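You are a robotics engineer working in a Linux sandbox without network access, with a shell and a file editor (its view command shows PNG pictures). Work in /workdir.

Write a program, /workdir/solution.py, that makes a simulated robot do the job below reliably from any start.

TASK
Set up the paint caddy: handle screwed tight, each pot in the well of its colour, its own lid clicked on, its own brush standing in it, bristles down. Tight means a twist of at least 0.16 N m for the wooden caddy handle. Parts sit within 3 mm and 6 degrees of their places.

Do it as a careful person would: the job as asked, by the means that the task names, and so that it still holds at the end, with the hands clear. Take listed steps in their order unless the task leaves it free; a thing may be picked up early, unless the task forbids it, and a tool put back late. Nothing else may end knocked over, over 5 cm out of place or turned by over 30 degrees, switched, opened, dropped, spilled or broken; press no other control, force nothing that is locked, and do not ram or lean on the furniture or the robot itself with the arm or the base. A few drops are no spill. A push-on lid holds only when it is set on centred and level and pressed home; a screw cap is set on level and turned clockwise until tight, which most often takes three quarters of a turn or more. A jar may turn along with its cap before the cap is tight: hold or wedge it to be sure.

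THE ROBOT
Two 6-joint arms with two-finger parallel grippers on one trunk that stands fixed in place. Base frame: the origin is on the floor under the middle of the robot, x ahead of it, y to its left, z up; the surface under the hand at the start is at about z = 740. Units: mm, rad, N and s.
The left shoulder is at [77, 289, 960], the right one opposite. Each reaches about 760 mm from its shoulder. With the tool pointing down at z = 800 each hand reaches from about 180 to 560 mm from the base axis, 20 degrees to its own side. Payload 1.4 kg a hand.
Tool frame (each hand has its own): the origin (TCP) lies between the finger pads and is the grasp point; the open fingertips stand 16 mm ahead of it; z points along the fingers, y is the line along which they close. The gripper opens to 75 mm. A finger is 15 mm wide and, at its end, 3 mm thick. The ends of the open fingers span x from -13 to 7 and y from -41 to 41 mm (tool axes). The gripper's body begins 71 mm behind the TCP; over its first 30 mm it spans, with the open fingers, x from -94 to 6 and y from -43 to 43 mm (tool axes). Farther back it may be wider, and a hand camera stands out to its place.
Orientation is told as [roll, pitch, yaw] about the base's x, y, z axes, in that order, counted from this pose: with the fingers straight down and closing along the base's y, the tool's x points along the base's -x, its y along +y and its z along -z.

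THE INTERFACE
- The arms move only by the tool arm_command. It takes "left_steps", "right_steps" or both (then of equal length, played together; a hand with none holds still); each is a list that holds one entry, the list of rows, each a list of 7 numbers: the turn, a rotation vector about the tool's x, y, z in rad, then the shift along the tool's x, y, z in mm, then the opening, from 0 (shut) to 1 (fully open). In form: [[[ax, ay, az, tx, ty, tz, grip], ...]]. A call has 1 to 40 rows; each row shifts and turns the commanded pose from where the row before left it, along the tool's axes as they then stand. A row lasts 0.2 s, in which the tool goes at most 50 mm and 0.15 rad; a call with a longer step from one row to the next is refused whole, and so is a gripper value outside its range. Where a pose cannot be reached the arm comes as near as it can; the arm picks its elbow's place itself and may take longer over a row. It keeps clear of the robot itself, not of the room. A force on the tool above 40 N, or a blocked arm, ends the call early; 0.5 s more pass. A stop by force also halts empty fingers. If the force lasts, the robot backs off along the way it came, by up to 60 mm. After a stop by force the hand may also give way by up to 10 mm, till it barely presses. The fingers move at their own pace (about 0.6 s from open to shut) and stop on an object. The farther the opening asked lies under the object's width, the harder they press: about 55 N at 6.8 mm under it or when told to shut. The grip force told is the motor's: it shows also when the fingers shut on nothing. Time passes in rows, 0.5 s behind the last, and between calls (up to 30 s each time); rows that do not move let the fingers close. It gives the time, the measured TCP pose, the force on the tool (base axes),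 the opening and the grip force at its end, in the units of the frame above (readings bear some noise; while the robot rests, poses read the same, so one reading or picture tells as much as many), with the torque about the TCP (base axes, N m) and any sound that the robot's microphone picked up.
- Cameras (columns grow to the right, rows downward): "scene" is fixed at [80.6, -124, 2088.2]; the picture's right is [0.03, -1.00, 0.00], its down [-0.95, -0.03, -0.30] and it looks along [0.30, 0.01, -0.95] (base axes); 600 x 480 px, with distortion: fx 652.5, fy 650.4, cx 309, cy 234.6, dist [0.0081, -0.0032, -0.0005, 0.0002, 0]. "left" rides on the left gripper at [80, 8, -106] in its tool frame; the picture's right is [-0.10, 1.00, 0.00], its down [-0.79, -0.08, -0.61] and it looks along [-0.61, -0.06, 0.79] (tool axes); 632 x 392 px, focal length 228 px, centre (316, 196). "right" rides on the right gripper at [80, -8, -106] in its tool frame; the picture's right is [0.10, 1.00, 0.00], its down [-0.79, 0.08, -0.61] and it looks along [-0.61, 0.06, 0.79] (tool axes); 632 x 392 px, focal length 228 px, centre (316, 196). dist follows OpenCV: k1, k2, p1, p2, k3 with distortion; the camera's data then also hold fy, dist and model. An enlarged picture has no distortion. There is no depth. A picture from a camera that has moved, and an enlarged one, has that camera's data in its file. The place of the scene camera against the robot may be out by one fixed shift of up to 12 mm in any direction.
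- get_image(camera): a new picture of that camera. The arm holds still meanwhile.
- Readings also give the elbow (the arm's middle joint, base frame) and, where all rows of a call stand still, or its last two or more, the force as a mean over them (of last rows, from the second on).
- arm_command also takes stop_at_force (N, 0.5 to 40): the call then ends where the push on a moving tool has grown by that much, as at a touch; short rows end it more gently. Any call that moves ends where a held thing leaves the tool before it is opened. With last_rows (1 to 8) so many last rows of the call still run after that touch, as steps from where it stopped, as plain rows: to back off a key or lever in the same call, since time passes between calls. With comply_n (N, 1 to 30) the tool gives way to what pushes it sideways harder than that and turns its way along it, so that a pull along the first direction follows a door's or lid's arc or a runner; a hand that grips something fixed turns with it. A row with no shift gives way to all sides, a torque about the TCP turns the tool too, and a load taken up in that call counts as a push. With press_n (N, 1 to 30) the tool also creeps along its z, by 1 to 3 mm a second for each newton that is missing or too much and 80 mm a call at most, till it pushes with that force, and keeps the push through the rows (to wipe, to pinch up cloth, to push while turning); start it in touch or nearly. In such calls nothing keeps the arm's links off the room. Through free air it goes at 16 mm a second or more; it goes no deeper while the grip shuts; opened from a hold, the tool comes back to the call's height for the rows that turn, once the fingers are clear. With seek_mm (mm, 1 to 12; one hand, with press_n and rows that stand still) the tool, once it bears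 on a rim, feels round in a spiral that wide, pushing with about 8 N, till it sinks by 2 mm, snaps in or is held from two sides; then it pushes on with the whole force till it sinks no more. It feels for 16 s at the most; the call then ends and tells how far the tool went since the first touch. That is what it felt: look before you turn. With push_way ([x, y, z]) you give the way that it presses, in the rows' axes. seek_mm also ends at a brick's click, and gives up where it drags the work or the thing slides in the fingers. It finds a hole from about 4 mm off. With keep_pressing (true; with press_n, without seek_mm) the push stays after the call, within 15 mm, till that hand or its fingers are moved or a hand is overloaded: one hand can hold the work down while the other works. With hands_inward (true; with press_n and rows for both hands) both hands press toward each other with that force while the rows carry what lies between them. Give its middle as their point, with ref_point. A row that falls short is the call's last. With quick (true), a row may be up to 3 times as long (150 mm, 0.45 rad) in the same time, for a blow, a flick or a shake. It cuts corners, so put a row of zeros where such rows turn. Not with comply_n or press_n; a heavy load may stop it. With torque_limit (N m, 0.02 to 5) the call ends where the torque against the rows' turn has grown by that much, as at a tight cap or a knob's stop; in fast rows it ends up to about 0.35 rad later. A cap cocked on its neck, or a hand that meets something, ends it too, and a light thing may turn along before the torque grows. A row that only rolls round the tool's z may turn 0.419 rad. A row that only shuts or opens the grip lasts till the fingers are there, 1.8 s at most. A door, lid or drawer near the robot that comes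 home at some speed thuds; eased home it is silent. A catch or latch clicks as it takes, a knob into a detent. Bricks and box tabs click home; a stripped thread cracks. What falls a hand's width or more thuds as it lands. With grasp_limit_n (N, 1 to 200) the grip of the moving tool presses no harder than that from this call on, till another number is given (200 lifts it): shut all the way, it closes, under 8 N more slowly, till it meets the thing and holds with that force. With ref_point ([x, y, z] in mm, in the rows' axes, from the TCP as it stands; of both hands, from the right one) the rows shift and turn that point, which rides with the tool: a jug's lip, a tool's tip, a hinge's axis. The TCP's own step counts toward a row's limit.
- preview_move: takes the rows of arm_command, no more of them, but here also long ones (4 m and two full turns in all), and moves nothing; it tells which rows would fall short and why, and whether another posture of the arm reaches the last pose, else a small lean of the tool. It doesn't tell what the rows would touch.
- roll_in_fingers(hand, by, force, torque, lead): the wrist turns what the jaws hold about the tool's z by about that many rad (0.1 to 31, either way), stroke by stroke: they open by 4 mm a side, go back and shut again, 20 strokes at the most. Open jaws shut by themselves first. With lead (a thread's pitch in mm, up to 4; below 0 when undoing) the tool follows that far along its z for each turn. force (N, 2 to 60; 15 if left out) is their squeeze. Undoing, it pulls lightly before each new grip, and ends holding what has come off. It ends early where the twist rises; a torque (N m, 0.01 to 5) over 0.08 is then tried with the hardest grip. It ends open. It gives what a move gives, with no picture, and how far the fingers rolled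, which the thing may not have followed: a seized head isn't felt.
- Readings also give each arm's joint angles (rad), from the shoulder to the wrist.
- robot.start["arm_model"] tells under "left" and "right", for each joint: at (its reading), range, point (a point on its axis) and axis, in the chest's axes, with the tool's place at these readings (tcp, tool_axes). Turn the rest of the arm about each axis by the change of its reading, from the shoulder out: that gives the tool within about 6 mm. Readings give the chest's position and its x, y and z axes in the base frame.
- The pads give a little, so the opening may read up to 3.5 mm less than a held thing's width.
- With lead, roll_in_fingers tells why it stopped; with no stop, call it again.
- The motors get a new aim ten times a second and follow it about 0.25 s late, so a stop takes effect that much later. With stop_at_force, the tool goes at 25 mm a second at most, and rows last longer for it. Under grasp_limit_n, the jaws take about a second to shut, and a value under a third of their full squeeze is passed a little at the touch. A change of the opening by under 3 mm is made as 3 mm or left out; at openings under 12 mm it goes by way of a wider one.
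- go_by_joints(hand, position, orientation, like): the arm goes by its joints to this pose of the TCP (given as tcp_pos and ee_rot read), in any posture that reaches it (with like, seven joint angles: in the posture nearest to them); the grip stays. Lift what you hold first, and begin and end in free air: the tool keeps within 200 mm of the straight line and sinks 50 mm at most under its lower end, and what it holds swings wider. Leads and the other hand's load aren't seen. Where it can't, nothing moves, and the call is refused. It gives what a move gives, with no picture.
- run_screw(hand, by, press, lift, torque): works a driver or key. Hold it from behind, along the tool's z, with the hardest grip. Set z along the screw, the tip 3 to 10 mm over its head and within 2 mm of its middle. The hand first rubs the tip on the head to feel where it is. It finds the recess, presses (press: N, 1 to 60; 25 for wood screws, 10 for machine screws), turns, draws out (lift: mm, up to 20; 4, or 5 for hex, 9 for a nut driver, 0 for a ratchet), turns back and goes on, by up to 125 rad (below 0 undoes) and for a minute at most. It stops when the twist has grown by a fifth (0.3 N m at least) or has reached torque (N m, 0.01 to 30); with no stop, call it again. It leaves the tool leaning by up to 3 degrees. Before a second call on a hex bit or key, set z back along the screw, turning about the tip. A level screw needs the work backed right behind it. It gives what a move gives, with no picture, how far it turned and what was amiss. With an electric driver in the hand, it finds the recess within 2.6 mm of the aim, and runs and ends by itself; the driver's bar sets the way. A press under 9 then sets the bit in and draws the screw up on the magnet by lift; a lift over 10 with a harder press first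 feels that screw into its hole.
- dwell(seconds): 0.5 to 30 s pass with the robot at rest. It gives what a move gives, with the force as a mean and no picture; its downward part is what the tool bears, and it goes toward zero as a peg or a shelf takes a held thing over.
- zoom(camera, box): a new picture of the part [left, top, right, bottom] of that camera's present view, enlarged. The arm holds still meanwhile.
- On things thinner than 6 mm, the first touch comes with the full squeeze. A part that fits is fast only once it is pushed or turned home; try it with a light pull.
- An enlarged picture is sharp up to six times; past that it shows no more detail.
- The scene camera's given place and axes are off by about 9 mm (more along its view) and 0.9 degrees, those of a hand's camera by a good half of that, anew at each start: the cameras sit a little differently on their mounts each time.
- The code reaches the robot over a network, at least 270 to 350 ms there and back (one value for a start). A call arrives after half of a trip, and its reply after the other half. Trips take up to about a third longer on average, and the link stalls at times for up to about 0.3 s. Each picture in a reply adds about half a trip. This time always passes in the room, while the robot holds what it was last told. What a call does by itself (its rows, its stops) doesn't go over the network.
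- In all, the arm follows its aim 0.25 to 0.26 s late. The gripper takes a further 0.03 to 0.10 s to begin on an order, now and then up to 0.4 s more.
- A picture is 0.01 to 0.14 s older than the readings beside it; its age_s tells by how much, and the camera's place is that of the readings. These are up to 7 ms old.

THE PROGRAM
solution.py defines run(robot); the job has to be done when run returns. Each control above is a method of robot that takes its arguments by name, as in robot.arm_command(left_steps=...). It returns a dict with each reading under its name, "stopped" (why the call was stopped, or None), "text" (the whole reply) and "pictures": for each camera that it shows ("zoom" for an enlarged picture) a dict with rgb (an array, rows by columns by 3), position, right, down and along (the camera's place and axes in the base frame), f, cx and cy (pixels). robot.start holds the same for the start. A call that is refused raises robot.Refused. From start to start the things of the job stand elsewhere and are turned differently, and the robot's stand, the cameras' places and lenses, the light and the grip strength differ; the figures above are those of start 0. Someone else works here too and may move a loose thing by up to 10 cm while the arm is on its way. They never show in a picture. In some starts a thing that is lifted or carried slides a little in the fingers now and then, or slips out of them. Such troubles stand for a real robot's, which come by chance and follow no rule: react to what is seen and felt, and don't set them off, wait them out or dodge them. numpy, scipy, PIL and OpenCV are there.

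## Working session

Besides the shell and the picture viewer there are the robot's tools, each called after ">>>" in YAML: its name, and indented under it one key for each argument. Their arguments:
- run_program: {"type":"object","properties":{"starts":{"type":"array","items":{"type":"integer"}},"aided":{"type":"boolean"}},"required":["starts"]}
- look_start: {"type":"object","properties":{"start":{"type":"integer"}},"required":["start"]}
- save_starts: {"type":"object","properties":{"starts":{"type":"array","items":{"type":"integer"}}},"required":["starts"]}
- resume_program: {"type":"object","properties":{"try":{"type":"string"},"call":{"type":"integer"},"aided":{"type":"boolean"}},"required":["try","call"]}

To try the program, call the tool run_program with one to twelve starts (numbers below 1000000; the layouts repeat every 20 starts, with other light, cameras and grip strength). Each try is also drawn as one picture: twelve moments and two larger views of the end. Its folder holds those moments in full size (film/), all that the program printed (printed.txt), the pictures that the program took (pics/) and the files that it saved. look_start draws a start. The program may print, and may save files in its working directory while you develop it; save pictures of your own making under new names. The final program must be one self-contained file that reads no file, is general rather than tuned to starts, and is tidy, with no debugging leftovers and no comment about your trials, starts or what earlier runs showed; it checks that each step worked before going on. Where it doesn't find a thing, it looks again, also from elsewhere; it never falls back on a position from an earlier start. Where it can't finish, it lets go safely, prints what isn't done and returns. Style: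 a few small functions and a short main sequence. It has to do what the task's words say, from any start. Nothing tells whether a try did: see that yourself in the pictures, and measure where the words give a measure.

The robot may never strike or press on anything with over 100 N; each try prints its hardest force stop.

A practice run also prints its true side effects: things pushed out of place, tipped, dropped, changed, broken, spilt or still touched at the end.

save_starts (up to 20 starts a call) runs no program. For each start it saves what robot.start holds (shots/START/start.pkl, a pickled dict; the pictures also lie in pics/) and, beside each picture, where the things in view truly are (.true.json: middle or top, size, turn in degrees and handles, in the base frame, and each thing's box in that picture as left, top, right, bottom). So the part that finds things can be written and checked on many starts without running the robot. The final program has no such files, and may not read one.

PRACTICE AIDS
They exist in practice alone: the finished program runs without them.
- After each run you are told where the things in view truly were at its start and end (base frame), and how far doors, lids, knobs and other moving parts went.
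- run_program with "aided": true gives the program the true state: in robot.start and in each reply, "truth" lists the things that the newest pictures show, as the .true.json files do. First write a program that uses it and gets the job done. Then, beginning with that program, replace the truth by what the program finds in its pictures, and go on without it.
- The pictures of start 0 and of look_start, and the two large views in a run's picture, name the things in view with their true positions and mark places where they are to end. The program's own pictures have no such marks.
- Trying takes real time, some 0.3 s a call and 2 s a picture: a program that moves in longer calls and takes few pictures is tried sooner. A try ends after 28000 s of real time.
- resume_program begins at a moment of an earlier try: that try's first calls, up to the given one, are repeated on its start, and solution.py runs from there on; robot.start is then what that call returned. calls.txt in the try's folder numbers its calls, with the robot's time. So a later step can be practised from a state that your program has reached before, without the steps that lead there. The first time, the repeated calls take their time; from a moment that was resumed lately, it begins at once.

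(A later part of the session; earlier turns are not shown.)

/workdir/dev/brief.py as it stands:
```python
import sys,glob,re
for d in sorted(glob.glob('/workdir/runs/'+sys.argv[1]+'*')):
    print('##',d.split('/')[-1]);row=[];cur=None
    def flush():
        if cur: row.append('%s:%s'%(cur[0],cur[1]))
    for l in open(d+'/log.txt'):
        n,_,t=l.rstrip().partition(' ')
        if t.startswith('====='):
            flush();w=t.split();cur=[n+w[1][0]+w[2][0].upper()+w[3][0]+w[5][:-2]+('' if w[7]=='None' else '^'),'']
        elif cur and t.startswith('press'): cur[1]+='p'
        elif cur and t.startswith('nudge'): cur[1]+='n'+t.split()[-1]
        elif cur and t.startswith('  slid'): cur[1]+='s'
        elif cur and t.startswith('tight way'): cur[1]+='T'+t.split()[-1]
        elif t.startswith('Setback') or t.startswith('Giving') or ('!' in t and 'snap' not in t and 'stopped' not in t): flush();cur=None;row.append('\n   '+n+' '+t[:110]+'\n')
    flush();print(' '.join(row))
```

```bash
cd /workdir && python3 dev/brief.py 036 | grep -v "^ *$" | cut -c1-330; for r in 68 74 76 69; do echo "## $r"; grep -B3 "Setback" runs/036_start$r/log.txt | grep -v "found\|round" | cut -c1-160; done
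```

```text
## 036_start60
#98bLl38^: #117bHl45^: #136bHr30:ppn0.28n0.56 #366rPl23:p #392yPl38:p #416gPl60:T3.4p #439bPr52:p #465rLr38:p #491yLl30:p #519gLr23:p #548bLr15:p #575rBr45:p #600yBr38:p #625gBr30:p #650bBr23:p
## 036_start63
#97bHr35^:s #116bHl23:pn0.31 #327rPl15:p #351yPl30:p #375gPr30:p #400bPl38:p #426rLl15:p #452yLl15:p #479gLr23:p #507bLr15:ppp #544rBr75:p #569yBr45:p #594gBr30:p #619bBr23:p
## 036_start68
#100bHr23^: 
   #103 Setback: the brown handle is not where it was
 #150bHl25^: #168bHr23:ppn0.32 #382rPr45:sssp #406yPr52: 
   #411 Setback: no room to take the yellow pot
 #458yPr52:p #483gPl38^: #502gPr38:p #528bPl15^: #547bPr23:p #573rLr23:p #599yLr30:p #626gLr30:p #654bLr23:p #682rBr38:p #707yBr30:p #732gBr30:p #757bBr30:p
## 036_start69
#98bHr15^: #117bHr16^: 
   #128 Setback: a part slipped from the fingers
 #176bHr16^: #194bHl23:pn0.32 #399rPl0: 
   #402 Setback: the red pot is not where it was
 #449rPl0:p #472yPl8:p #496gPl60:p #520bPl38:p #544rLl23:p #570yLl30:p #597gLr23:p #624bLl38:ssp #653rBr52:p #679yBr45: 
   #688 Setback: a part slipped from the fingers
 #736yBr45:p #760gBr45:p #785bBr45:p
## 036_start74
#98bHr38^: #116bHl15:pn0.3 #317rPl0:sssp #341yPl30:sp #365gPl45:p #388bPl0:p #412rLl30:p #439yLl0: 
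   #441 Setback: the yellow lid is not where it was
 #488yLl0:p #516gLl0:p #544bLl15:p #572rBl30:p #597yBl45:p #622gBr52:p #647bBl23:p
## 036_start76
#98bLl38^:s #116bHr31^: #137bHl15:ppn0.82 #345rPl15:sssp #369yPl0:p #393gPl15:ss 
   #408 Setback: the green pot is not seen in the fingers
 #464gPl15:p #488bPl23:p #512rLl30:p #539yLl15:T0.7p #566gLr23: 
   #579    ! heard: thud
   #579 Setback: a part slipped from the fingers
 #625gLl45^: #643gLr55^: 
   #648 Setback: the green lid is not where it was
 #695gLr55^: 
   #697 Setback: the green lid is not where it was
 #745gLl53^: #764gLl38^: #782gLr55^: 
   #786 Setback: the green lid is not where it was
 #834gLr55^:ss #852gLl15:p #881bLr15:p #910rBr75:p #935yBr60:p #960gBr38:p #985bBr23:p
## 68
#100 ===== brown handle right tilt 23.0 stop [ 330. -120.  740.]
#103 see brown handle 12 0.08 [ 0.1 -3.2  9.9] [ 287.7 -113.   758.4] ([321.0, -48.0, 757.0], 58.0, 88)
#103 Setback: the brown handle is not where it was
--
#406 ===== yellow pot right tilt 52.0 stop None
#409 see yellow pot 99 0.88 [ 3.7 -0.2 -0.4] [569.7 186.9 770.6] ([553.0, 188.0, 771.0], -124.0, 0)
#411 see yellow pot 101 0.9 [-1.4  0.4  1.3] [568.7 187.5 771.9] ([553.0, 188.0, 771.0], -124.0, 0)
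#411 Setback: no room to take the yellow pot
## 74
#439 CHECK red lid 71 0.89 [-0.2  0.9 -0.5] [1.1 0.3] ([436.0, 386.0, 811.0], 167.0, 0)
#439 ===== yellow lid left tilt 0.0 stop None
#441 see yellow lid 0 0.0 [0. 0. 0.] [237.2 372.6 751. ] ([277.0, 320.0, 751.0], -66.0, 0)
#441 Setback: the yellow lid is not where it was
## 76
#406    stray [-2.2  0.9 -0. ] [ 0. -0.  0.]
#408   slid? 0 0.0 [-0. -0.  0.  0. -0.] 0 0.0
#408 held green pot 0 0.0 [-0. -0.  0.] [ 0. -0.] [494.   33.2 802. ] 1.1 ([496.0, 32.0, 805.0], -158.0, 2)
#408 Setback: the green pot is not seen in the fingers
--
#578 held green lid 59 1.0 [-1.1  1.3 -0.3] [-0.3  0.3] [ 314.  -214.5  789.3] 0.4 ([316.0, -215.0, 789.0], 162.0, 1)
#579    STOPPED stopped in row 19 (right hand): the held thing left the tool; the commanded pose is now the measured one
#579    ! heard: thud
#579 Setback: a part slipped from the fingers
--
#643 see green lid 74 0.92 [ 0.3 -2.4  4.8] [334.2  95.1 766.7] ([336.0, 96.0, 767.0], -159.0, 97)
#643 ===== green lid right tilt 55.0 stop [330. 100. 740.]
#648 see green lid 43 0.55 [-1.9  1.8 -6.3] [332.8 101.4 766.2] ([336.0, 96.0, 767.0], -159.0, 97)
#648 Setback: the green lid is not where it was
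--
#695 ===== green lid right tilt 55.0 stop [330. 100. 740.]
#697 see green lid 40 0.51 [-1.2  3.3 -6.4] [332.1 103.3 766.6] ([336.0, 96.0, 767.0], -159.0, 97)
#697 Setback: the green lid is not where it was
--
#782 see green lid 78 1.0 [ 1.  -0.2  3. ] [328.7  96.5 768. ] ([332.0, 97.0, 767.0], -159.0, 97)
#782 ===== green lid right tilt 55.0 stop [330. 100. 740.]
#786 see green lid 41 0.53 [-1.8  1.3 -5.4] [327.8 101.9 766.3] ([332.0, 97.0, 767.0], -159.0, 97)
#786 Setback: the green lid is not where it was
## 69
#124 width 34.9
#126 held brown handle 132 1.0 [-1.7  0.3 -0.1] [-0.7  0.9] [325.5  16.3 797.1] 87.8 ([330.0, 15.0, 797.0], -129.0, 88)
#128    STOPPED stopped in row 1 (right hand): the held thing left the tool; the commanded pose is now the measured one
#128 Setback: a part slipped from the fingers
--
#399 CHECK brown handle 141 0.86 [ 0.5  0.8 -1.1] [ 0.3 -0.2] ([491.0, 35.0, 827.0], -29.0, 0)
#399 ===== red pot left tilt 0.0 stop None
#402 see red pot 0 0.0 [0. 0. 0.] [413.6 415.2 771. ] ([464.0, 347.0, 771.0], -171.0, 0)
#402 Setback: the red pot is not where it was
--
#686 at [0.3 1.2 0.9] [ 0.2 -0.3  0.7]
#687 width 14.0
#688    STOPPED stopped in row 10 (right hand): the held thing left the tool; the commanded pose is now the measured one
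#688 Setback: a part slipped from the fingers
```

```bash
cd /workdir; ls; wc -l src/*.py dev/*; cat dev/build.sh; cat src/p1_base.py
```

```text
__pycache__
dev
pics
runs
shots
solution.py
src
src_old1
src_old2
src_old3
start0
     305 src/p1_base.py
     154 src/p2_vision.py
     157 src/p3_things.py
      81 src/p4_world.py
     149 src/p5_cal.py
     171 src/p5_survey.py
     206 src/p6_moves.py
     334 src/p7_steps.py
      45 src/p8_main.py
      72 dev/aid.py
      15 dev/brief.py
       2 dev/brief.sh
       2 dev/build.sh
      28 dev/e1.py
      11 dev/e10.py
      21 dev/e11.py
      12 dev/e12.py
      20 dev/e13.py
      29 dev/e14.py
      27 dev/e15.py
      40 dev/e2.py
      20 dev/e3.py
      22 dev/e4.py
      19 dev/e5.py
      16 dev/e6.py
      23 dev/e7.py
      38 dev/e8.py
      24 dev/e9.py
       4 dev/ed.py
      36 dev/err.py
      18 dev/fitall.py
      22 dev/fr.py
       8 dev/fr2.py
      20 dev/fr3.py
      14 dev/fr4.py
      28 dev/fr5.py
      14 dev/fr6.py
      21 dev/inject.py
      25 dev/intr.py
      17 dev/k.py
      63 dev/kin.py
       7 dev/lay.py
      17 dev/m.py
    9226 dev/mont0.png
    9372 dev/mont1.png
    9496 dev/mont2.png
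    2910 dev/mont3.png
    2752 dev/obs1.pkl
    2784 dev/obs21.pkl
    2882 dev/obs41.pkl
      10 dev/off.py
      26 dev/pl.py
      15 dev/prof.py
      20 dev/rect.py
       9 dev/res.py
       7 dev/rp.py
       7 dev/show.py
      28 dev/sv.py
       3 dev/t.py
    3712 dev/v.png
      10 dev/view.py
      85 dev/vis.py
   45711 total
#!/bin/bash
cd /workdir/src; cat p[0-9]_*.py "$@" > ../solution.py; python3 -m py_compile ../solution.py
"""Set up the paint caddy: handle, pots, lids, brushes.

Each arm first calibrates itself on the caddy. Parts are found by fitting their outlines in the
hand cameras' pictures, moved with planned tilted grasps, and checked after every step.
Units: mm, rad, N. Poses are 4 x 4 matrices in the base frame.
"""
from collections import namedtuple
from contextlib import suppress
from itertools import product

import cv2
import numpy as np
from numpy.linalg import inv, norm
from scipy.ndimage import uniform_filter1d
from scipy.spatial.transform import Rotation

TABLE = 740.0
UP = np.array([0.0, 0.0, 1.0])
SIDES = {"left": 1, "right": -1}
COLOURS = ("red", "yellow", "green", "blue")


class Trouble(Exception):
    """A step did not work out."""


# ---------------------------------------------------------------- geometry

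def rot(vector):
    return Rotation.from_rotvec(np.array(vector, float)).as_matrix()


def rotvec(matrix):
    return Rotation.from_matrix(matrix).as_rotvec()


def about(axis, angle):
    """Rotation matrices about x (0), y (1) or z (2) for an array of angles."""
    i, j = (axis + 1) % 3, (axis + 2) % 3
    R = np.zeros(np.shape(angle) + (3, 3))
    R[..., axis, axis] = 1
    R[..., i, i] = R[..., j, j] = np.cos(angle)
    R[..., j, i] = np.sin(angle)
    R[..., i, j] = -np.sin(angle)
    return R


def pose(R=np.eye(3), p=(0, 0, 0)):
    T = np.zeros(np.broadcast_shapes(np.shape(R)[:-2], np.shape(p)[:-1]) + (4, 4))
    T[..., :3, :3], T[..., :3, 3], T[..., 3, 3] = R, p, 1
    return T


def apply(T, points):
    return np.asarray(points, float) @ np.swapaxes(T[..., :3, :3], -1, -2) + (
        T[..., :3, 3] if np.ndim(points) == 1 else T[..., None, :3, 3])


def shifted(T, offset):
    return pose(T[..., :3, :3], T[..., :3, 3] + offset)


def nudged(T, x):
    """The pose moved by a shift and a rotation vector along its own axes."""
    return T @ pose(rot(x[3:]), x[:3])


def difference(A, B):
    """The inverse of nudged: what takes pose A to pose B."""
    D = inv(A) @ B
    return np.concatenate([D[..., :3, 3], rotvec(D[..., :3, :3])], -1)


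def unit(v):
    return v / np.maximum(norm(v, axis=-1, keepdims=True), 1e-9)


def tool_pose(position, yaw=0.0, tilt=0.0):
    """Fingers closing level, pointing down but for a tilt toward the direction yaw."""
    return pose(about(2, yaw) @ about(1, np.pi - np.asarray(tilt)), position)


def between(A, B, step=20.0, turn=0.1):
    """Poses along the straight way from A to B, without A."""
    x = difference(A, B)
    n = int(max(norm(x[:3]) / step, norm(x[3:]) / turn)) + 1
    return np.array([nudged(A, x * k / n) for k in range(1, n + 1)])


def jacobian(f, x, steps):
    value = f(x)
    return value, np.column_stack([(f(x + d) - value) / d.sum() for d in np.diag(steps)])


# ---------------------------------------------------------------- the arms

LOW = np.array([-2.5, -1.45, 0.5, -1.48, 0.15, -2.0])
HIGH = np.array([2.9, 2.0, 2.95, 1.48, 3.0, 2.0])
WRIST = np.array([-44.0, 0.0, -166.3])                         # in the tool frame

FRICTION = np.array([6, 0, 10, 9.5, 9.5, 10.3]) / 1000         # a joint trails its aim by this,
LOADED = np.array([0, 5.3, 1.6, 6, 14, 0]) / 1e5               # and by this per mm of the hand's lever
DROOP = np.array([0, -0.5, -1.5, 2, -8, 0]) / 1e5
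STIFFNESS = np.array([80, 80, 80, 10, 10, 10]) * 1000.0        # N mm per rad
WRIST_TORQUE = 1200.0                                          # N mm that a push may ask of it
BACKLASH = np.radians([0.15, 0.08, 0.03, 0.05, 0.12, 0.05])
SAG = np.radians([0, 1.2, 0.6, 4.5, 5.5, 0]) / 1000            # per mm of the hand's lever


def frames(side, q):
    """Tool pose, and a point and the axis of each joint, for joint angles q."""
    s = SIDES[side]
    q = np.moveaxis(np.asarray(q, float), -1, 0)
    links = [about(2, -s * q[0])]
    for axis, angle in ((1, q[1]), (1, q[2]), (1, q[3]), (0, -s * q[4]), (1, q[5])):
        links.append(links[-1] @ about(axis, angle))
    points = [np.broadcast_to([60.0, 300.0 * s, 960.0], q.shape[1:] + (3,))]
    for R, length in zip(links, ([20, 0, 0], [0, 0, 264], [-60, 0, 245], [0, 0, 74], [0, 0, 0])):
        points.append(points[-1] + R @ np.array(length, float))
    axes = [R[..., k] * sign for R, k, sign in zip(links, (2, 1, 1, 1, 0, 1), (-s, 1, 1, 1, -s, 1))]
    R = links[-1] @ about(0, s * np.pi / 2)
    return pose(R, points[-1] - R @ WRIST), np.stack(points, -2), np.stack(axes, -2)


def levers(side, q):
    """The lever by which the hand's weight turns each joint."""
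    T, points, axes = frames(side, q)
    return (np.cross(apply(T, [-35, 0, -100])[..., None, :] - points, -UP) * axes).sum(-1)


def forward(side, q):
    return frames(side, q)[0]


def inverse(side, T):
    """Joint angles for tool poses; the elbow comes out straight where they are too far."""
    s = SIDES[side]
    x, y, height = np.moveaxis(apply(T, WRIST) - [60, 300 * s, 960], -1, 0)
    swing = np.arctan2(y, x)
    R = about(2, -swing) @ T[..., :3, :3]
    pitch = np.arctan2(R[..., 0, 2], R[..., 2, 2]) % (2 * np.pi)
    yaw = np.arccos(np.clip(-s * R[..., 1, 2], -1, 1))
    rest = about(0, s * yaw) @ about(1, -pitch) @ R
    out, up = np.hypot(x, y) - 20 - 74 * np.sin(pitch), height - 74 * np.cos(pitch)
    fore = np.hypot(60, 245)
    bend = np.arccos(np.clip((out ** 2 + up ** 2 - 264 ** 2 - fore ** 2) / (528 * fore), -1, 1))
    lift = np.arctan2(out, up) - np.arctan2(fore * np.sin(bend), 264 + fore * np.cos(bend))
    elbow = bend + np.arctan2(60, 245)
    roll = np.arctan2(-rest[..., 2, 0], rest[..., 0, 0])
    return np.stack([-s * swing, lift, elbow, pitch - lift - elbow, yaw, roll], -1)


class Arm:
    """One arm, moved by true poses: offsets, sag, backlash and friction are allowed for."""

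    def __init__(self, robot, side):
        self.robot, self.side = robot, side
        self.errors = np.zeros(18)        # joint offsets, camera seat, sag, base shift and lean
        self.slack = np.zeros(6)
        self.drift = 0                    # rows played since the commanded pose was last known for sure
        self.load = None                  # the part in the fingers
        self.held = self.gripped = None   # its pose in the tool frame: as last seen, and as it was gripped
        self.q = np.delete(robot.start[side + "_joint angles"], 2)
        self.note(robot.start)
        self.rest()
        self.opening = 75.0
        self.heard = ""
        self.mount = inv(forward(side, self.q)) @ camera_pose(robot.start["pictures"][side])

    def reading(self, reply):
        R = Rotation.from_euler("xyz", reply[self.side + "_ee_rot"]).as_matrix() @ about(1, np.pi)
        return inverse(self.side, pose(R, reply[self.side + "_tcp_pos"]))

    def note(self, reply, passed=()):
        for q in [*passed, self.reading(reply)]:
            self.slack = np.clip(self.slack - (q - self.q), -BACKLASH, BACKLASH)
            self.q = q
        self.force = np.array(reply.get(self.side + "_mean force", reply[self.side + "_contact_force"]))
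        self.twist = reply[self.side + "_ft_torque"][2]
        self.width = reply[self.side + "_width"]
        if self.load:
            self.load.pose = self.tool @ self.held

    def bending(self, q, errors):
        """True joint angles less their readings, backlash aside."""
        return errors[:6] + SAG * (1 + errors[12]) * levers(self.side, q)

    def base(self, errors):
        shoulder = pose(p=[60, 300 * SIDES[self.side], 960])
        return nudged(shoulder, [*errors[13:], 0]) @ inv(shoulder)

    def at(self, q, errors=None):
        """The tool's true pose at these joint readings."""
        errors = self.errors if errors is None else errors
        return self.base(errors) @ forward(self.side, q + self.bending(q, errors))

    @property
    def tool(self):
        return self.at(self.q + self.slack)

    @property
    def eye(self):
        """The camera's true pose in the tool frame."""
        return nudged(self.mount, self.errors[6:12])

    def joints(self, T):
        q = inverse(self.side, inv(self.base(self.errors)) @ T)
        return q - self.bending(q, self.errors)

    def room(self, T):
        """How far the nearest joint is from its limit at these poses; below 0 is out of reach."""
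        q = self.joints(T)
        return np.minimum(q - LOW, HIGH - q).min(-1)

    def send(self, aims, **options):
        """Play joint aims as rows of round numbers, each making up for the rounding of the last."""
        rows = []
        for goal in forward(self.side, np.array(aims)):
            for T in between(self.commanded, goal, 47, 0.143):
                x = difference(self.commanded, T)
                x = np.r_[x[:3].round(1), x[3:].round(3)]
                self.commanded = nudged(self.commanded, x)
                rows.append([*x[3:].tolist(), *x[:3].tolist(), self.opening / 75])
        for first in range(0, len(rows), 40):
            reply = self.robot.arm_command(**{self.side + "_steps": [rows[first:first + 40]]}, **options)
            self.heard += " ".join(line for line in reply["text"].splitlines() if line.startswith("heard"))
            self.drift += 1000 if "out of reach" in reply["text"] else len(rows[first:first + 40])
            lost = self.load and ("left the tool" in reply["text"] or reply[self.side + "_width"] < self.width - 6)
            if lost or reply["stopped"]:
                self.load = None if lost else self.load
                self.note(reply)
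                self.rest()
                self.drift = 1000
                raise Trouble("a part slipped from the fingers" if lost else reply["stopped"])
        self.aim = np.array(aims[-1])
        return reply

    def rest(self):
        self.aim, self.way, self.push = self.q.copy(), np.zeros(6), 0.0
        self.commanded = forward(self.side, self.q)

    def anchor(self):
        """Make the commanded pose known again where a stop or many rows left it in doubt. Needs free air."""
        if self.drift < 120:
            return
        T = forward(self.side, self.q)
        angles = Rotation.from_matrix(T[:3, :3] @ about(1, np.pi)).as_euler("xyz")
        with suppress(self.robot.Refused):
            reply = self.robot.go_by_joints(hand=self.side, position=T[:3, 3].tolist(), orientation=angles.tolist(),
                                            like=np.insert(self.q, 2, 0).tolist())
            self.rest()
            self.note(reply)
            self.drift = 0

    def yielding(self, q, pushes):
        """How far the joints give under downward pushes, which lean a little where the wrist is too weak."""
        T, points, axes = frames(self.side, q)
        reach = T[:, None, :3, 3] - points
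        out, drop = reach[:, 3] * [1, 1, 0], np.maximum(-reach[:, 3, 2], 50)
        aside = np.clip((pushes * norm(out, axis=1) - WRIST_TORQUE) / drop, 0, 0.3 * pushes)
        forces = unit(out) * aside[:, None] - UP * pushes[:, None]
        return (np.cross(axes, reach) * forces[:, None]).sum(-1) / STIFFNESS

    def follow(self, path, push=0.0):
        """Move through joint angles, leading each joint by its friction and by a downward push."""
        slack, last, aims, passed = self.slack, self.q + self.slack, [], []
        for q in np.clip(path, LOW, HIGH):
            moving = abs(q - last) > 0.0015
            self.way = np.where(moving, np.sign(q - last), self.way)
            slack = np.where(moving, -self.way * BACKLASH, slack)
            last = np.where(moving, q, last)
            passed.append(last - slack)
            lever = levers(self.side, q)
            aims.append(passed[-1] + self.way * (FRICTION + LOADED * abs(lever)) + DROOP * lever)
        pushes = np.interp(np.arange(1, len(aims) + 1), [0, min(len(aims), 8)], [self.push, push])
        aims, self.push = list(aims + self.yielding(np.array(passed), pushes)), push
        self.note(self.send(aims + aims[-1:] * 2), passed[:-1])

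    def line(self, T, step=20.0):
        self.follow(self.joints(between(self.tool, T, step)))

    def swing(self, T):
        """Go to a pose with all joints turning evenly."""
        start, end = self.q + self.slack, self.joints(T)
        share = np.linspace(0, 1, int(abs(end - start).max() / 0.09) + 4)[1:, None]
        self.follow(start + (end - start) * (share + share ** 2 * (3 - 2 * share)) / 2)

    def settle(self, T, within=1.0):
        for _ in range(3):
            self.line(T, 3)
            if norm(self.tool[:2, 3] - T[:2, 3]) < within:
                break

    def press(self, T, push):
        """Stay over T at the present height, pushing down."""
        self.follow(self.joints(np.array([shifted(T, UP * (self.tool[2, 3] - T[2, 3]))] * 4)), push)

    def grip(self, opening, **options):
        self.opening = float(np.clip(opening, 0, 75))
        self.note(self.send([self.aim] * 2, **options))


def camera_pose(picture):
    axes = np.column_stack([picture[k] for k in ("right", "down", "along")])
    return pose(Rotation.from_matrix(axes).as_matrix(), picture["position"])
```

```bash
cd /workdir; cat src/p2_vision.py src/p3_things.py
```

```text
# ---------------------------------------------------------------- seeing

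TINTS = {"red": (1, 14, 0.45, 1.2), "yellow": (50, 11, 0.55, 1.2),      # hue, its spread,
         "green": (123, 35, 0.28, 1.2), "blue": (222, 30, 0.35, 1.2),   # saturation from, to
         "pale": (42, 12, 0.17, 0.45), "brown": (28, 9, 0.3, 0.62)}


def ramp(x, width):
    return np.clip(x / width + 0.5, 0, 1)


def sample(image, pixels):
    pixels = pixels.astype(np.float32)
    return cv2.remap(image, pixels[..., 0], pixels[..., 1], cv2.INTER_LINEAR)


class View:
    """A picture with its camera's pose. Pixels that are not free are hidden by the hand."""

    def __init__(self, picture, T, white=None):
        rgb = picture["rgb"].astype(np.float32)
        if white is None:
            top, bottom = rgb.max(2), rgb.min(2)
            grey = (bottom > 0.7 * top) & (top < 250)
            white = np.median(rgb[grey & (top >= np.percentile(top[grey], 50))], 0)
        self.T, self.white = T, white
        self.f = np.array([picture["f"], picture.get("fy", picture["f"])])
        self.centre = np.array([picture["cx"], picture["cy"]]) - 0.5
        self.light = cv2.GaussianBlur((rgb / white) ** 2.2, (0, 0), 0.6)
        self.hsv = cv2.cvtColor(cv2.GaussianBlur(rgb / white, (0, 0), 0.6), cv2.COLOR_RGB2HSV)
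        self.free = np.ones(rgb.shape[:2], np.float32)
        self.maps = {}
        self.rgb = picture["rgb"]  # DEV

    def map(self, tint):
        """How much each pixel looks like this tint, from 0 to 1. A glossy one may be washed out."""
        if tint not in self.maps:
            hue, spread, low, high = TINTS[tint.split()[-1]]
            H, S, V = np.moveaxis(self.hsv, 2, 0)
            lit = ramp(V - 0.6, 0.3) if tint == "pale" else ramp(V - 0.1, 0.08)
            strong = (ramp(S - low, 0.1) + ramp(S - (0.15 if "glossy" in tint else low), 0.1)) / 2
            self.maps[tint] = (ramp(spread - abs((H - hue + 180) % 360 - 180), spread * 0.4)
                               * strong * ramp(high - S, 0.1) * lit)
        return self.maps[tint]

    def pixels(self, points):
        v = (points - self.T[:3, 3]) @ self.T[:3, :3]
        u = v[..., :2] / np.maximum(v[..., 2:], 1) * self.f + self.centre
        return np.where(v[..., 2:] > 1, np.clip(u, -2e4, 2e4), -2e4)

    def rays(self, pixels):
        u = (np.asarray(pixels, float) - self.centre) / self.f
        return unit(np.concatenate([u, np.ones_like(u[..., :1])], -1) @ self.T[:3, :3].T)

    def on_level(self, pixels, z):
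        rays = self.rays(pixels)
        return self.T[:3, 3] + rays * (z - self.T[2, 3]) / np.minimum(rays[..., 2:], -1e-3)

    def scale(self, point):
        """Pixels per mm at this point."""
        return self.f[0] / max((point - self.T[:3, 3]) @ self.T[:3, 2], 30)

    def cover(self, hulls, margin=0):
        """The pixels that these convex sets of points take up."""
        mask = np.zeros(self.free.shape, np.uint8)
        for points in hulls:
            u = self.pixels(points)
            u = u[u[:, 0] > -2e4]
            if len(u) > 2:
                cv2.fillConvexPoly(mask, cv2.convexHull(np.int32(u * 8)), 1, shift=3)
        return cv2.dilate(mask, np.ones((2 * int(margin) + 1,) * 2, np.uint8)) > 0

    def edges(self, tints, points, tangents, normals, reach, fine):
        """Look across a predicted outline for where its tint ends or, if fine, for any edge."""
        u, inner = self.pixels(points), self.pixels(points - 2.5 * normals)
        across = unit(self.pixels(points + tangents) - u)[:, ::-1] * [1, -1]
        across *= np.sign(((u - inner) * across).sum(1))[:, None]
        offsets = np.arange(-reach - 4, reach + 4.1, 0.5)
        spots = np.concatenate([u[:, None] + across[:, None] * offsets[:, None], inner[:, None]], 1)
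        inside = np.zeros(spots.shape[:2])
        for tint in set(tints):
            inside[tints == tint] = sample(self.map(tint), spots[tints == tint])
        anchor, inside, spots = inside[:, -1:], uniform_filter1d(inside[:, :-1], 5, axis=1), spots[:, :-1]
        light = sample(self.light, spots)
        contrast = norm(np.gradient(light, axis=1), axis=2)
        sharp = contrast / (uniform_filter1d(norm(light, axis=2), 9, axis=1) + 0.05)
        free = uniform_filter1d(sample(self.free, spots), 11, axis=1) > 0.99
        drop = np.clip(np.roll(inside, 4, 1) - np.roll(inside, -4, 1), 0, 1)
        if fine:
            drop = np.maximum(drop, 0.6 * np.minimum(2 * anchor, 1) * ramp(sharp - 0.035, 0.03))
        drop *= free * (abs(offsets) <= reach)
        row = np.arange(len(u))
        best = np.argmax(drop * sharp ** 0.5 * np.exp(-0.5 * (offsets / reach) ** 2), 1).clip(4, len(offsets) - 5)
        found = drop[row, best] > 0.3
        best += np.argmax(contrast[row[:, None], best[:, None] + np.arange(-2, 3)], 1) - 2
        a, b, c = (contrast[row, best + k] for k in (-1, 0, 1))
        offset = offsets[best] + np.clip((c - a) / np.maximum(2 * b - a - c, 1e-6), -2, 2) / 4
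        return u + across * offset[:, None], across, found, free[:, len(offsets) // 2]


def unhidden(points, eye, others):
    """Which points can be seen from eye past the other things."""
    steps = np.r_[2:20:2, 20:200:5]
    sights = points[:, None] + unit(eye - points)[:, None] * steps[:, None]
    clear = np.ones(len(points), bool)
    for other in others:
        if other.distance(sights[::8, ::3]).min() < 40:
            clear &= (other.distance(sights) > np.minimum(0.15 * steps - 1, 1)).all(1)
    return clear


class Fit:
    """A thing's pose, refined until its outline lies on the edges in the views.

    spread is how far the guess may be off along and about the thing's own axes.
    """

    def __init__(self, thing, views, guess, spread, reach=8.0, others=()):
        spread, x = np.maximum(spread, 1e-6), np.zeros(6)
        others = [other for other in others if other is not thing]
        for stage, share in enumerate((1, 0.7, 0.5, 0.3, 0.15, 0.08, 0)):
            T, seen, self.visible = nudged(guess, x), [], 0
            for view in views:
                outline = thing.outline(apply(inv(T), view.T[:3, 3]))
                clear = unhidden(apply(T, outline[1]), view.T[:3, 3], others)
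                if not clear.any():
                    continue
                tints, points, tangents, normals = (column[clear] for column in outline)
                scale = view.scale(T[:3, 3])
                span = np.clip(reach * share * scale, 3, 60)
                u, across, found, free = view.edges(tints, apply(T, points), tangents @ T[:3, :3].T,
                                                    normals @ T[:3, :3].T, span, stage > 3)
                seen.append((view, points[found], u[found], across[found], max(span / 4, 0.7, scale / 4)))
                self.visible += free.sum()

            def misses(x):
                T = nudged(guess, x)
                return np.concatenate([[]] + [((view.pixels(apply(T, points)) - u) * across).sum(1) / width
                                              for view, points, u, across, width in seen])

            for _ in range(3):
                miss, J = jacobian(misses, x, [1e-2] * 3 + [1e-4] * 3)
                weighted = J.T / (1 + miss ** 2) ** 1.5
                self.covariance = inv(weighted @ J + np.diag(spread ** -2.0))
                x = x - self.covariance @ (weighted @ miss + x / spread ** 2)
        self.pose = nudged(guess, x)
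        self.count, self.weight = int((abs(misses(x)) < 2).sum()), (1 / (1 + misses(x) ** 2)).sum()
        self.share = self.count / max(self.visible, self.count, 1)
        self.seen, self.miss = seen, misses(x)  # DEV

    def good(self, count=25, share=0.6):
        return self.count >= count and self.share >= share


# ---------------------------------------------------------------- the things

PROFILES = {"pot": [(0, 23.2), (1, 24), (62, 24)],                      # height, radius of what is painted
            "lid": [(0, 27.3), (0.6, 27.8), (19.6, 27.8), (22, 25.7)],
            "brush": [(41.5, 5.8), (92, 5.8), (108, 7.3), (136, 7.3), (148.5, 5)],
            "handle": [(0, 15), (18, 15), (27, 10), (73, 10), (80.5, 17), (96, 18), (100, 17.7), (109, 13)]}
HOLLOW = {"pot": 1, "lid": -1}                                          # the open end, along z


def box_distance(T, low, high, points):
    p = apply(inv(T), points)
    return np.maximum(low - p, p - high).max(-1)


class Part:
    """A pot, lid, brush or handle. Its frame lies in its foot, z along it."""

    def __init__(self, kind, tint):
        self.kind, self.tint, self.name = kind, tint, f"{tint} {kind}"
        self.profile = np.array(PROFILES[kind], float)
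        self.length = self.profile[-1, 0]
        self.pose = self.home = None      # where it is, and where it was last taken from

    def radius(self, z):
        return np.interp(z, *self.profile.T)

    def depth(self, p, foot=0):
        """Distance from the surface for points in its own frame, below 0 inside."""
        return np.maximum(np.hypot(p[..., 0], p[..., 1]) - self.radius(p[..., 2]),
                          np.maximum(foot - p[..., 2], p[..., 2] - self.length))

    def painted(self, p):
        return self.depth(p, self.profile[0, 0])

    def distance(self, points):
        return self.depth(apply(inv(self.pose), points))

    def hull(self, T=None):
        ring = ellipse(0, 0, 1, 1, 12)[0]
        rings = [ring * self.radius(z) + UP * z for z in np.unique([0, *self.profile[:, 0]])]
        return apply(self.pose if T is None else T, np.vstack(rings))

    def outline(self, eye):
        """Points of the silhouette seen from eye, with their tangents and outward normals."""
        sides = np.diff(self.profile, axis=0)
        faces = np.vstack([[-1, 0], unit(sides)[:, ::-1] * [-1, 1], [1, 0]])      # normals: up, out
        ring, rows = ellipse(0, 0, 1, 1, 64)[0], []
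        for (z, r), below, above in zip(self.profile, faces, faces[1:]):
            points, normals = ring * r + UP * z, [ring * out + UP * up for up, out in (below, above)]
            edge = np.prod([((eye - points) * n).sum(1) for n in normals], 0) < 0
            rows += list(zip(points[edge], np.cross(ring, UP)[edge], unit(sum(normals))[edge]))[::1 if r > 9 else 2]
        for (z, r), side, (up, out) in zip(self.profile, sides, faces[1:]):
            cos = (out * r - up * (eye[2] - z)) / (out * np.hypot(*eye[:2]))
            for turn in [np.arccos(cos), -np.arccos(cos)] if abs(cos) < 1 else []:
                way = about(2, np.arctan2(eye[1], eye[0]) + turn)[:, 0]
                along = way * side[1] + UP * side[0]
                rows += [(way * r + UP * z + along * share, unit(along), way * out + UP * up)
                         for share in np.arange(1.5, norm(side) - 1, 2.5) / norm(side)]
        points, tangents, normals = (np.array(column) for column in zip(*rows))
        sights = (points + normals)[:, None] + unit(eye - points)[:, None] * np.arange(-120, 120, 3.0)[:, None]
        keep = self.painted(sights).min(1) > 0
        tint = "glossy " + self.tint if self.tint in COLOURS else self.tint
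        return np.array([tint] * keep.sum()), points[keep], tangents[keep], normals[keep]


class Box:
    """A wooden box. Its frame lies in the middle of its top, x along it."""
    pose = None

    def depth(self, p):
        return np.maximum((abs(p[..., :2]) - self.HALF).max(-1), abs(p[..., 2] + self.HEIGHT / 2) - self.HEIGHT / 2)

    painted = depth

    def distance(self, points):
        return self.depth(apply(inv(self.pose), points))

    def hull(self, T=None):
        corners = np.array(list(product((-1, 1), (-1, 1), (-1, 0)))) * [*self.HALF, self.HEIGHT]
        return apply(self.pose if T is None else T, corners)


class Block(Box):
    """The block that the brushes come in."""
    HALF, HEIGHT = np.array([95.0, 28.0]), 48.0
    kind, tint, name = "block", "brown", "brush block"

    def outline(self, eye):
        half, middle, axes, rows = np.r_[self.HALF, self.HEIGHT / 2], -UP * self.HEIGHT / 2, np.eye(3), []
        for k, signs in product(range(3), product((-1, 1), repeat=2)):
            faces = np.delete(axes, k, 0) * np.array(signs)[:, None]
            edge = middle + faces.sum(0) * half
            if np.prod(faces @ (eye - edge)) < 0:
                rows += [(edge + axes[k] * t, axes[k], unit(faces.sum(0))) for t in np.arange(5 - half[k], half[k] - 4, 4)]
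        return (np.array([self.tint] * len(rows)), *(np.array(column) for column in zip(*rows)))


def ellipse(x, y, a, b, n):
    t = np.linspace(0, 2 * np.pi, n, endpoint=False)
    return np.c_[x + a * np.cos(t), y + b * np.sin(t), 0 * t], unit(np.c_[b * np.cos(t), a * np.sin(t), 0 * t])


class Caddy(Box):
    HALF, HEIGHT, ROW = np.array([175.6, 45.7]), 32.0, 6.05
    WELLS = dict(zip(COLOURS, (-137.0, -62.0, 62.0, 137.0)))
    SEATS = {"handle": 0.0, "pot": -24.0, "lid": 28.0, "brush": -21.0}
    kind, name = "caddy", "caddy"

    def place(self, part):
        """Where this part belongs."""
        return self.pose @ pose(p=[self.WELLS.get(part.tint, 0), self.ROW, self.SEATS[part.kind]])

    def outline(self, eye):
        parts = []
        for colour, x in self.WELLS.items():
            points, normals = ellipse(x, self.ROW, 26.45, 26.45, 32)
            parts += [("pale", points, -normals), (colour, *ellipse(x, -33.35, 19.65, 8.95, 20))]
        for sign in (1, -1):
            for axis, n in ((0, 10), (1, 40)):
                points, normals = np.zeros((2, n, 3))
                points[:, axis], normals[:, axis] = sign * self.HALF[axis], sign
                points[:, 1 - axis] = np.linspace(-1, 1, n) * (self.HALF[1 - axis] - 9)
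                parts.append(("pale", points, normals))
        tints = np.concatenate([[tint] * len(points) for tint, points, _ in parts])
        points, normals = (np.vstack([part[k] for part in parts]) for k in (1, 2))
        return tints, points, np.cross(normals, UP), normals

    def search(self, view, middle, span, yaws, scales=(1,)):
        """The pose near middle at which the caddy's top best matches the view, seen from above."""
        cell, half = 4.0, 48
        xs, ys = (middle[k] + np.arange(-span[k] - cell * half, span[k] + cell * half + 1, cell) for k in (0, 1))
        u = view.pixels(np.stack(np.meshgrid(xs, ys, [TABLE + self.HEIGHT]), -1)[:, :, 0])
        code = {"pale": (1, 0, 0), "red": (0, 1, 0), "green": (0, -1, 0), "yellow": (0, 0, 1), "blue": (0, 0, -1)}
        plan = sum(sample(view.map(tint) * view.free, u)[..., None] * np.float32(c) for tint, c in code.items())
        plan = cv2.GaussianBlur(plan, (0, 0), 1)
        grid = np.stack(np.meshgrid(*[np.arange(-half, half + 1) * cell] * 2), -1)
        best = (-np.inf, None)
        for yaw in yaws:
            for scale in scales:
                local = grid @ about(2, yaw)[:2, :2] / scale
                stencil = np.zeros(grid.shape[:2] + (3,), np.float32)
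                stencil[(abs(local) < self.HALF + 12).all(-1), 0] = -1
                stencil[(abs(local) < self.HALF).all(-1), 0] = 1
                for colour, x in self.WELLS.items():
                    stencil[norm(local - [x, self.ROW], axis=-1) < 26, 0] = -1
                    stencil[norm((local - [x, -33]) / [20, 9], axis=-1) < 1] = 5 * np.array(code[colour])
                _, score, _, (i, j) = cv2.minMaxLoc(cv2.matchTemplate(plan, stencil, cv2.TM_CCORR) / scale ** 2)
                if score > best[0]:
                    best = score, pose(about(2, yaw), [xs[i + half], ys[j + half], TABLE + self.HEIGHT])
        return best[1]


def levelled(T):
    """The pose nearest to T in which the caddy stands on the table."""
    return pose(about(2, np.arctan2(T[1, 0], T[0, 0])), [T[0, 3], T[1, 3], TABLE + Caddy.HEIGHT])
```

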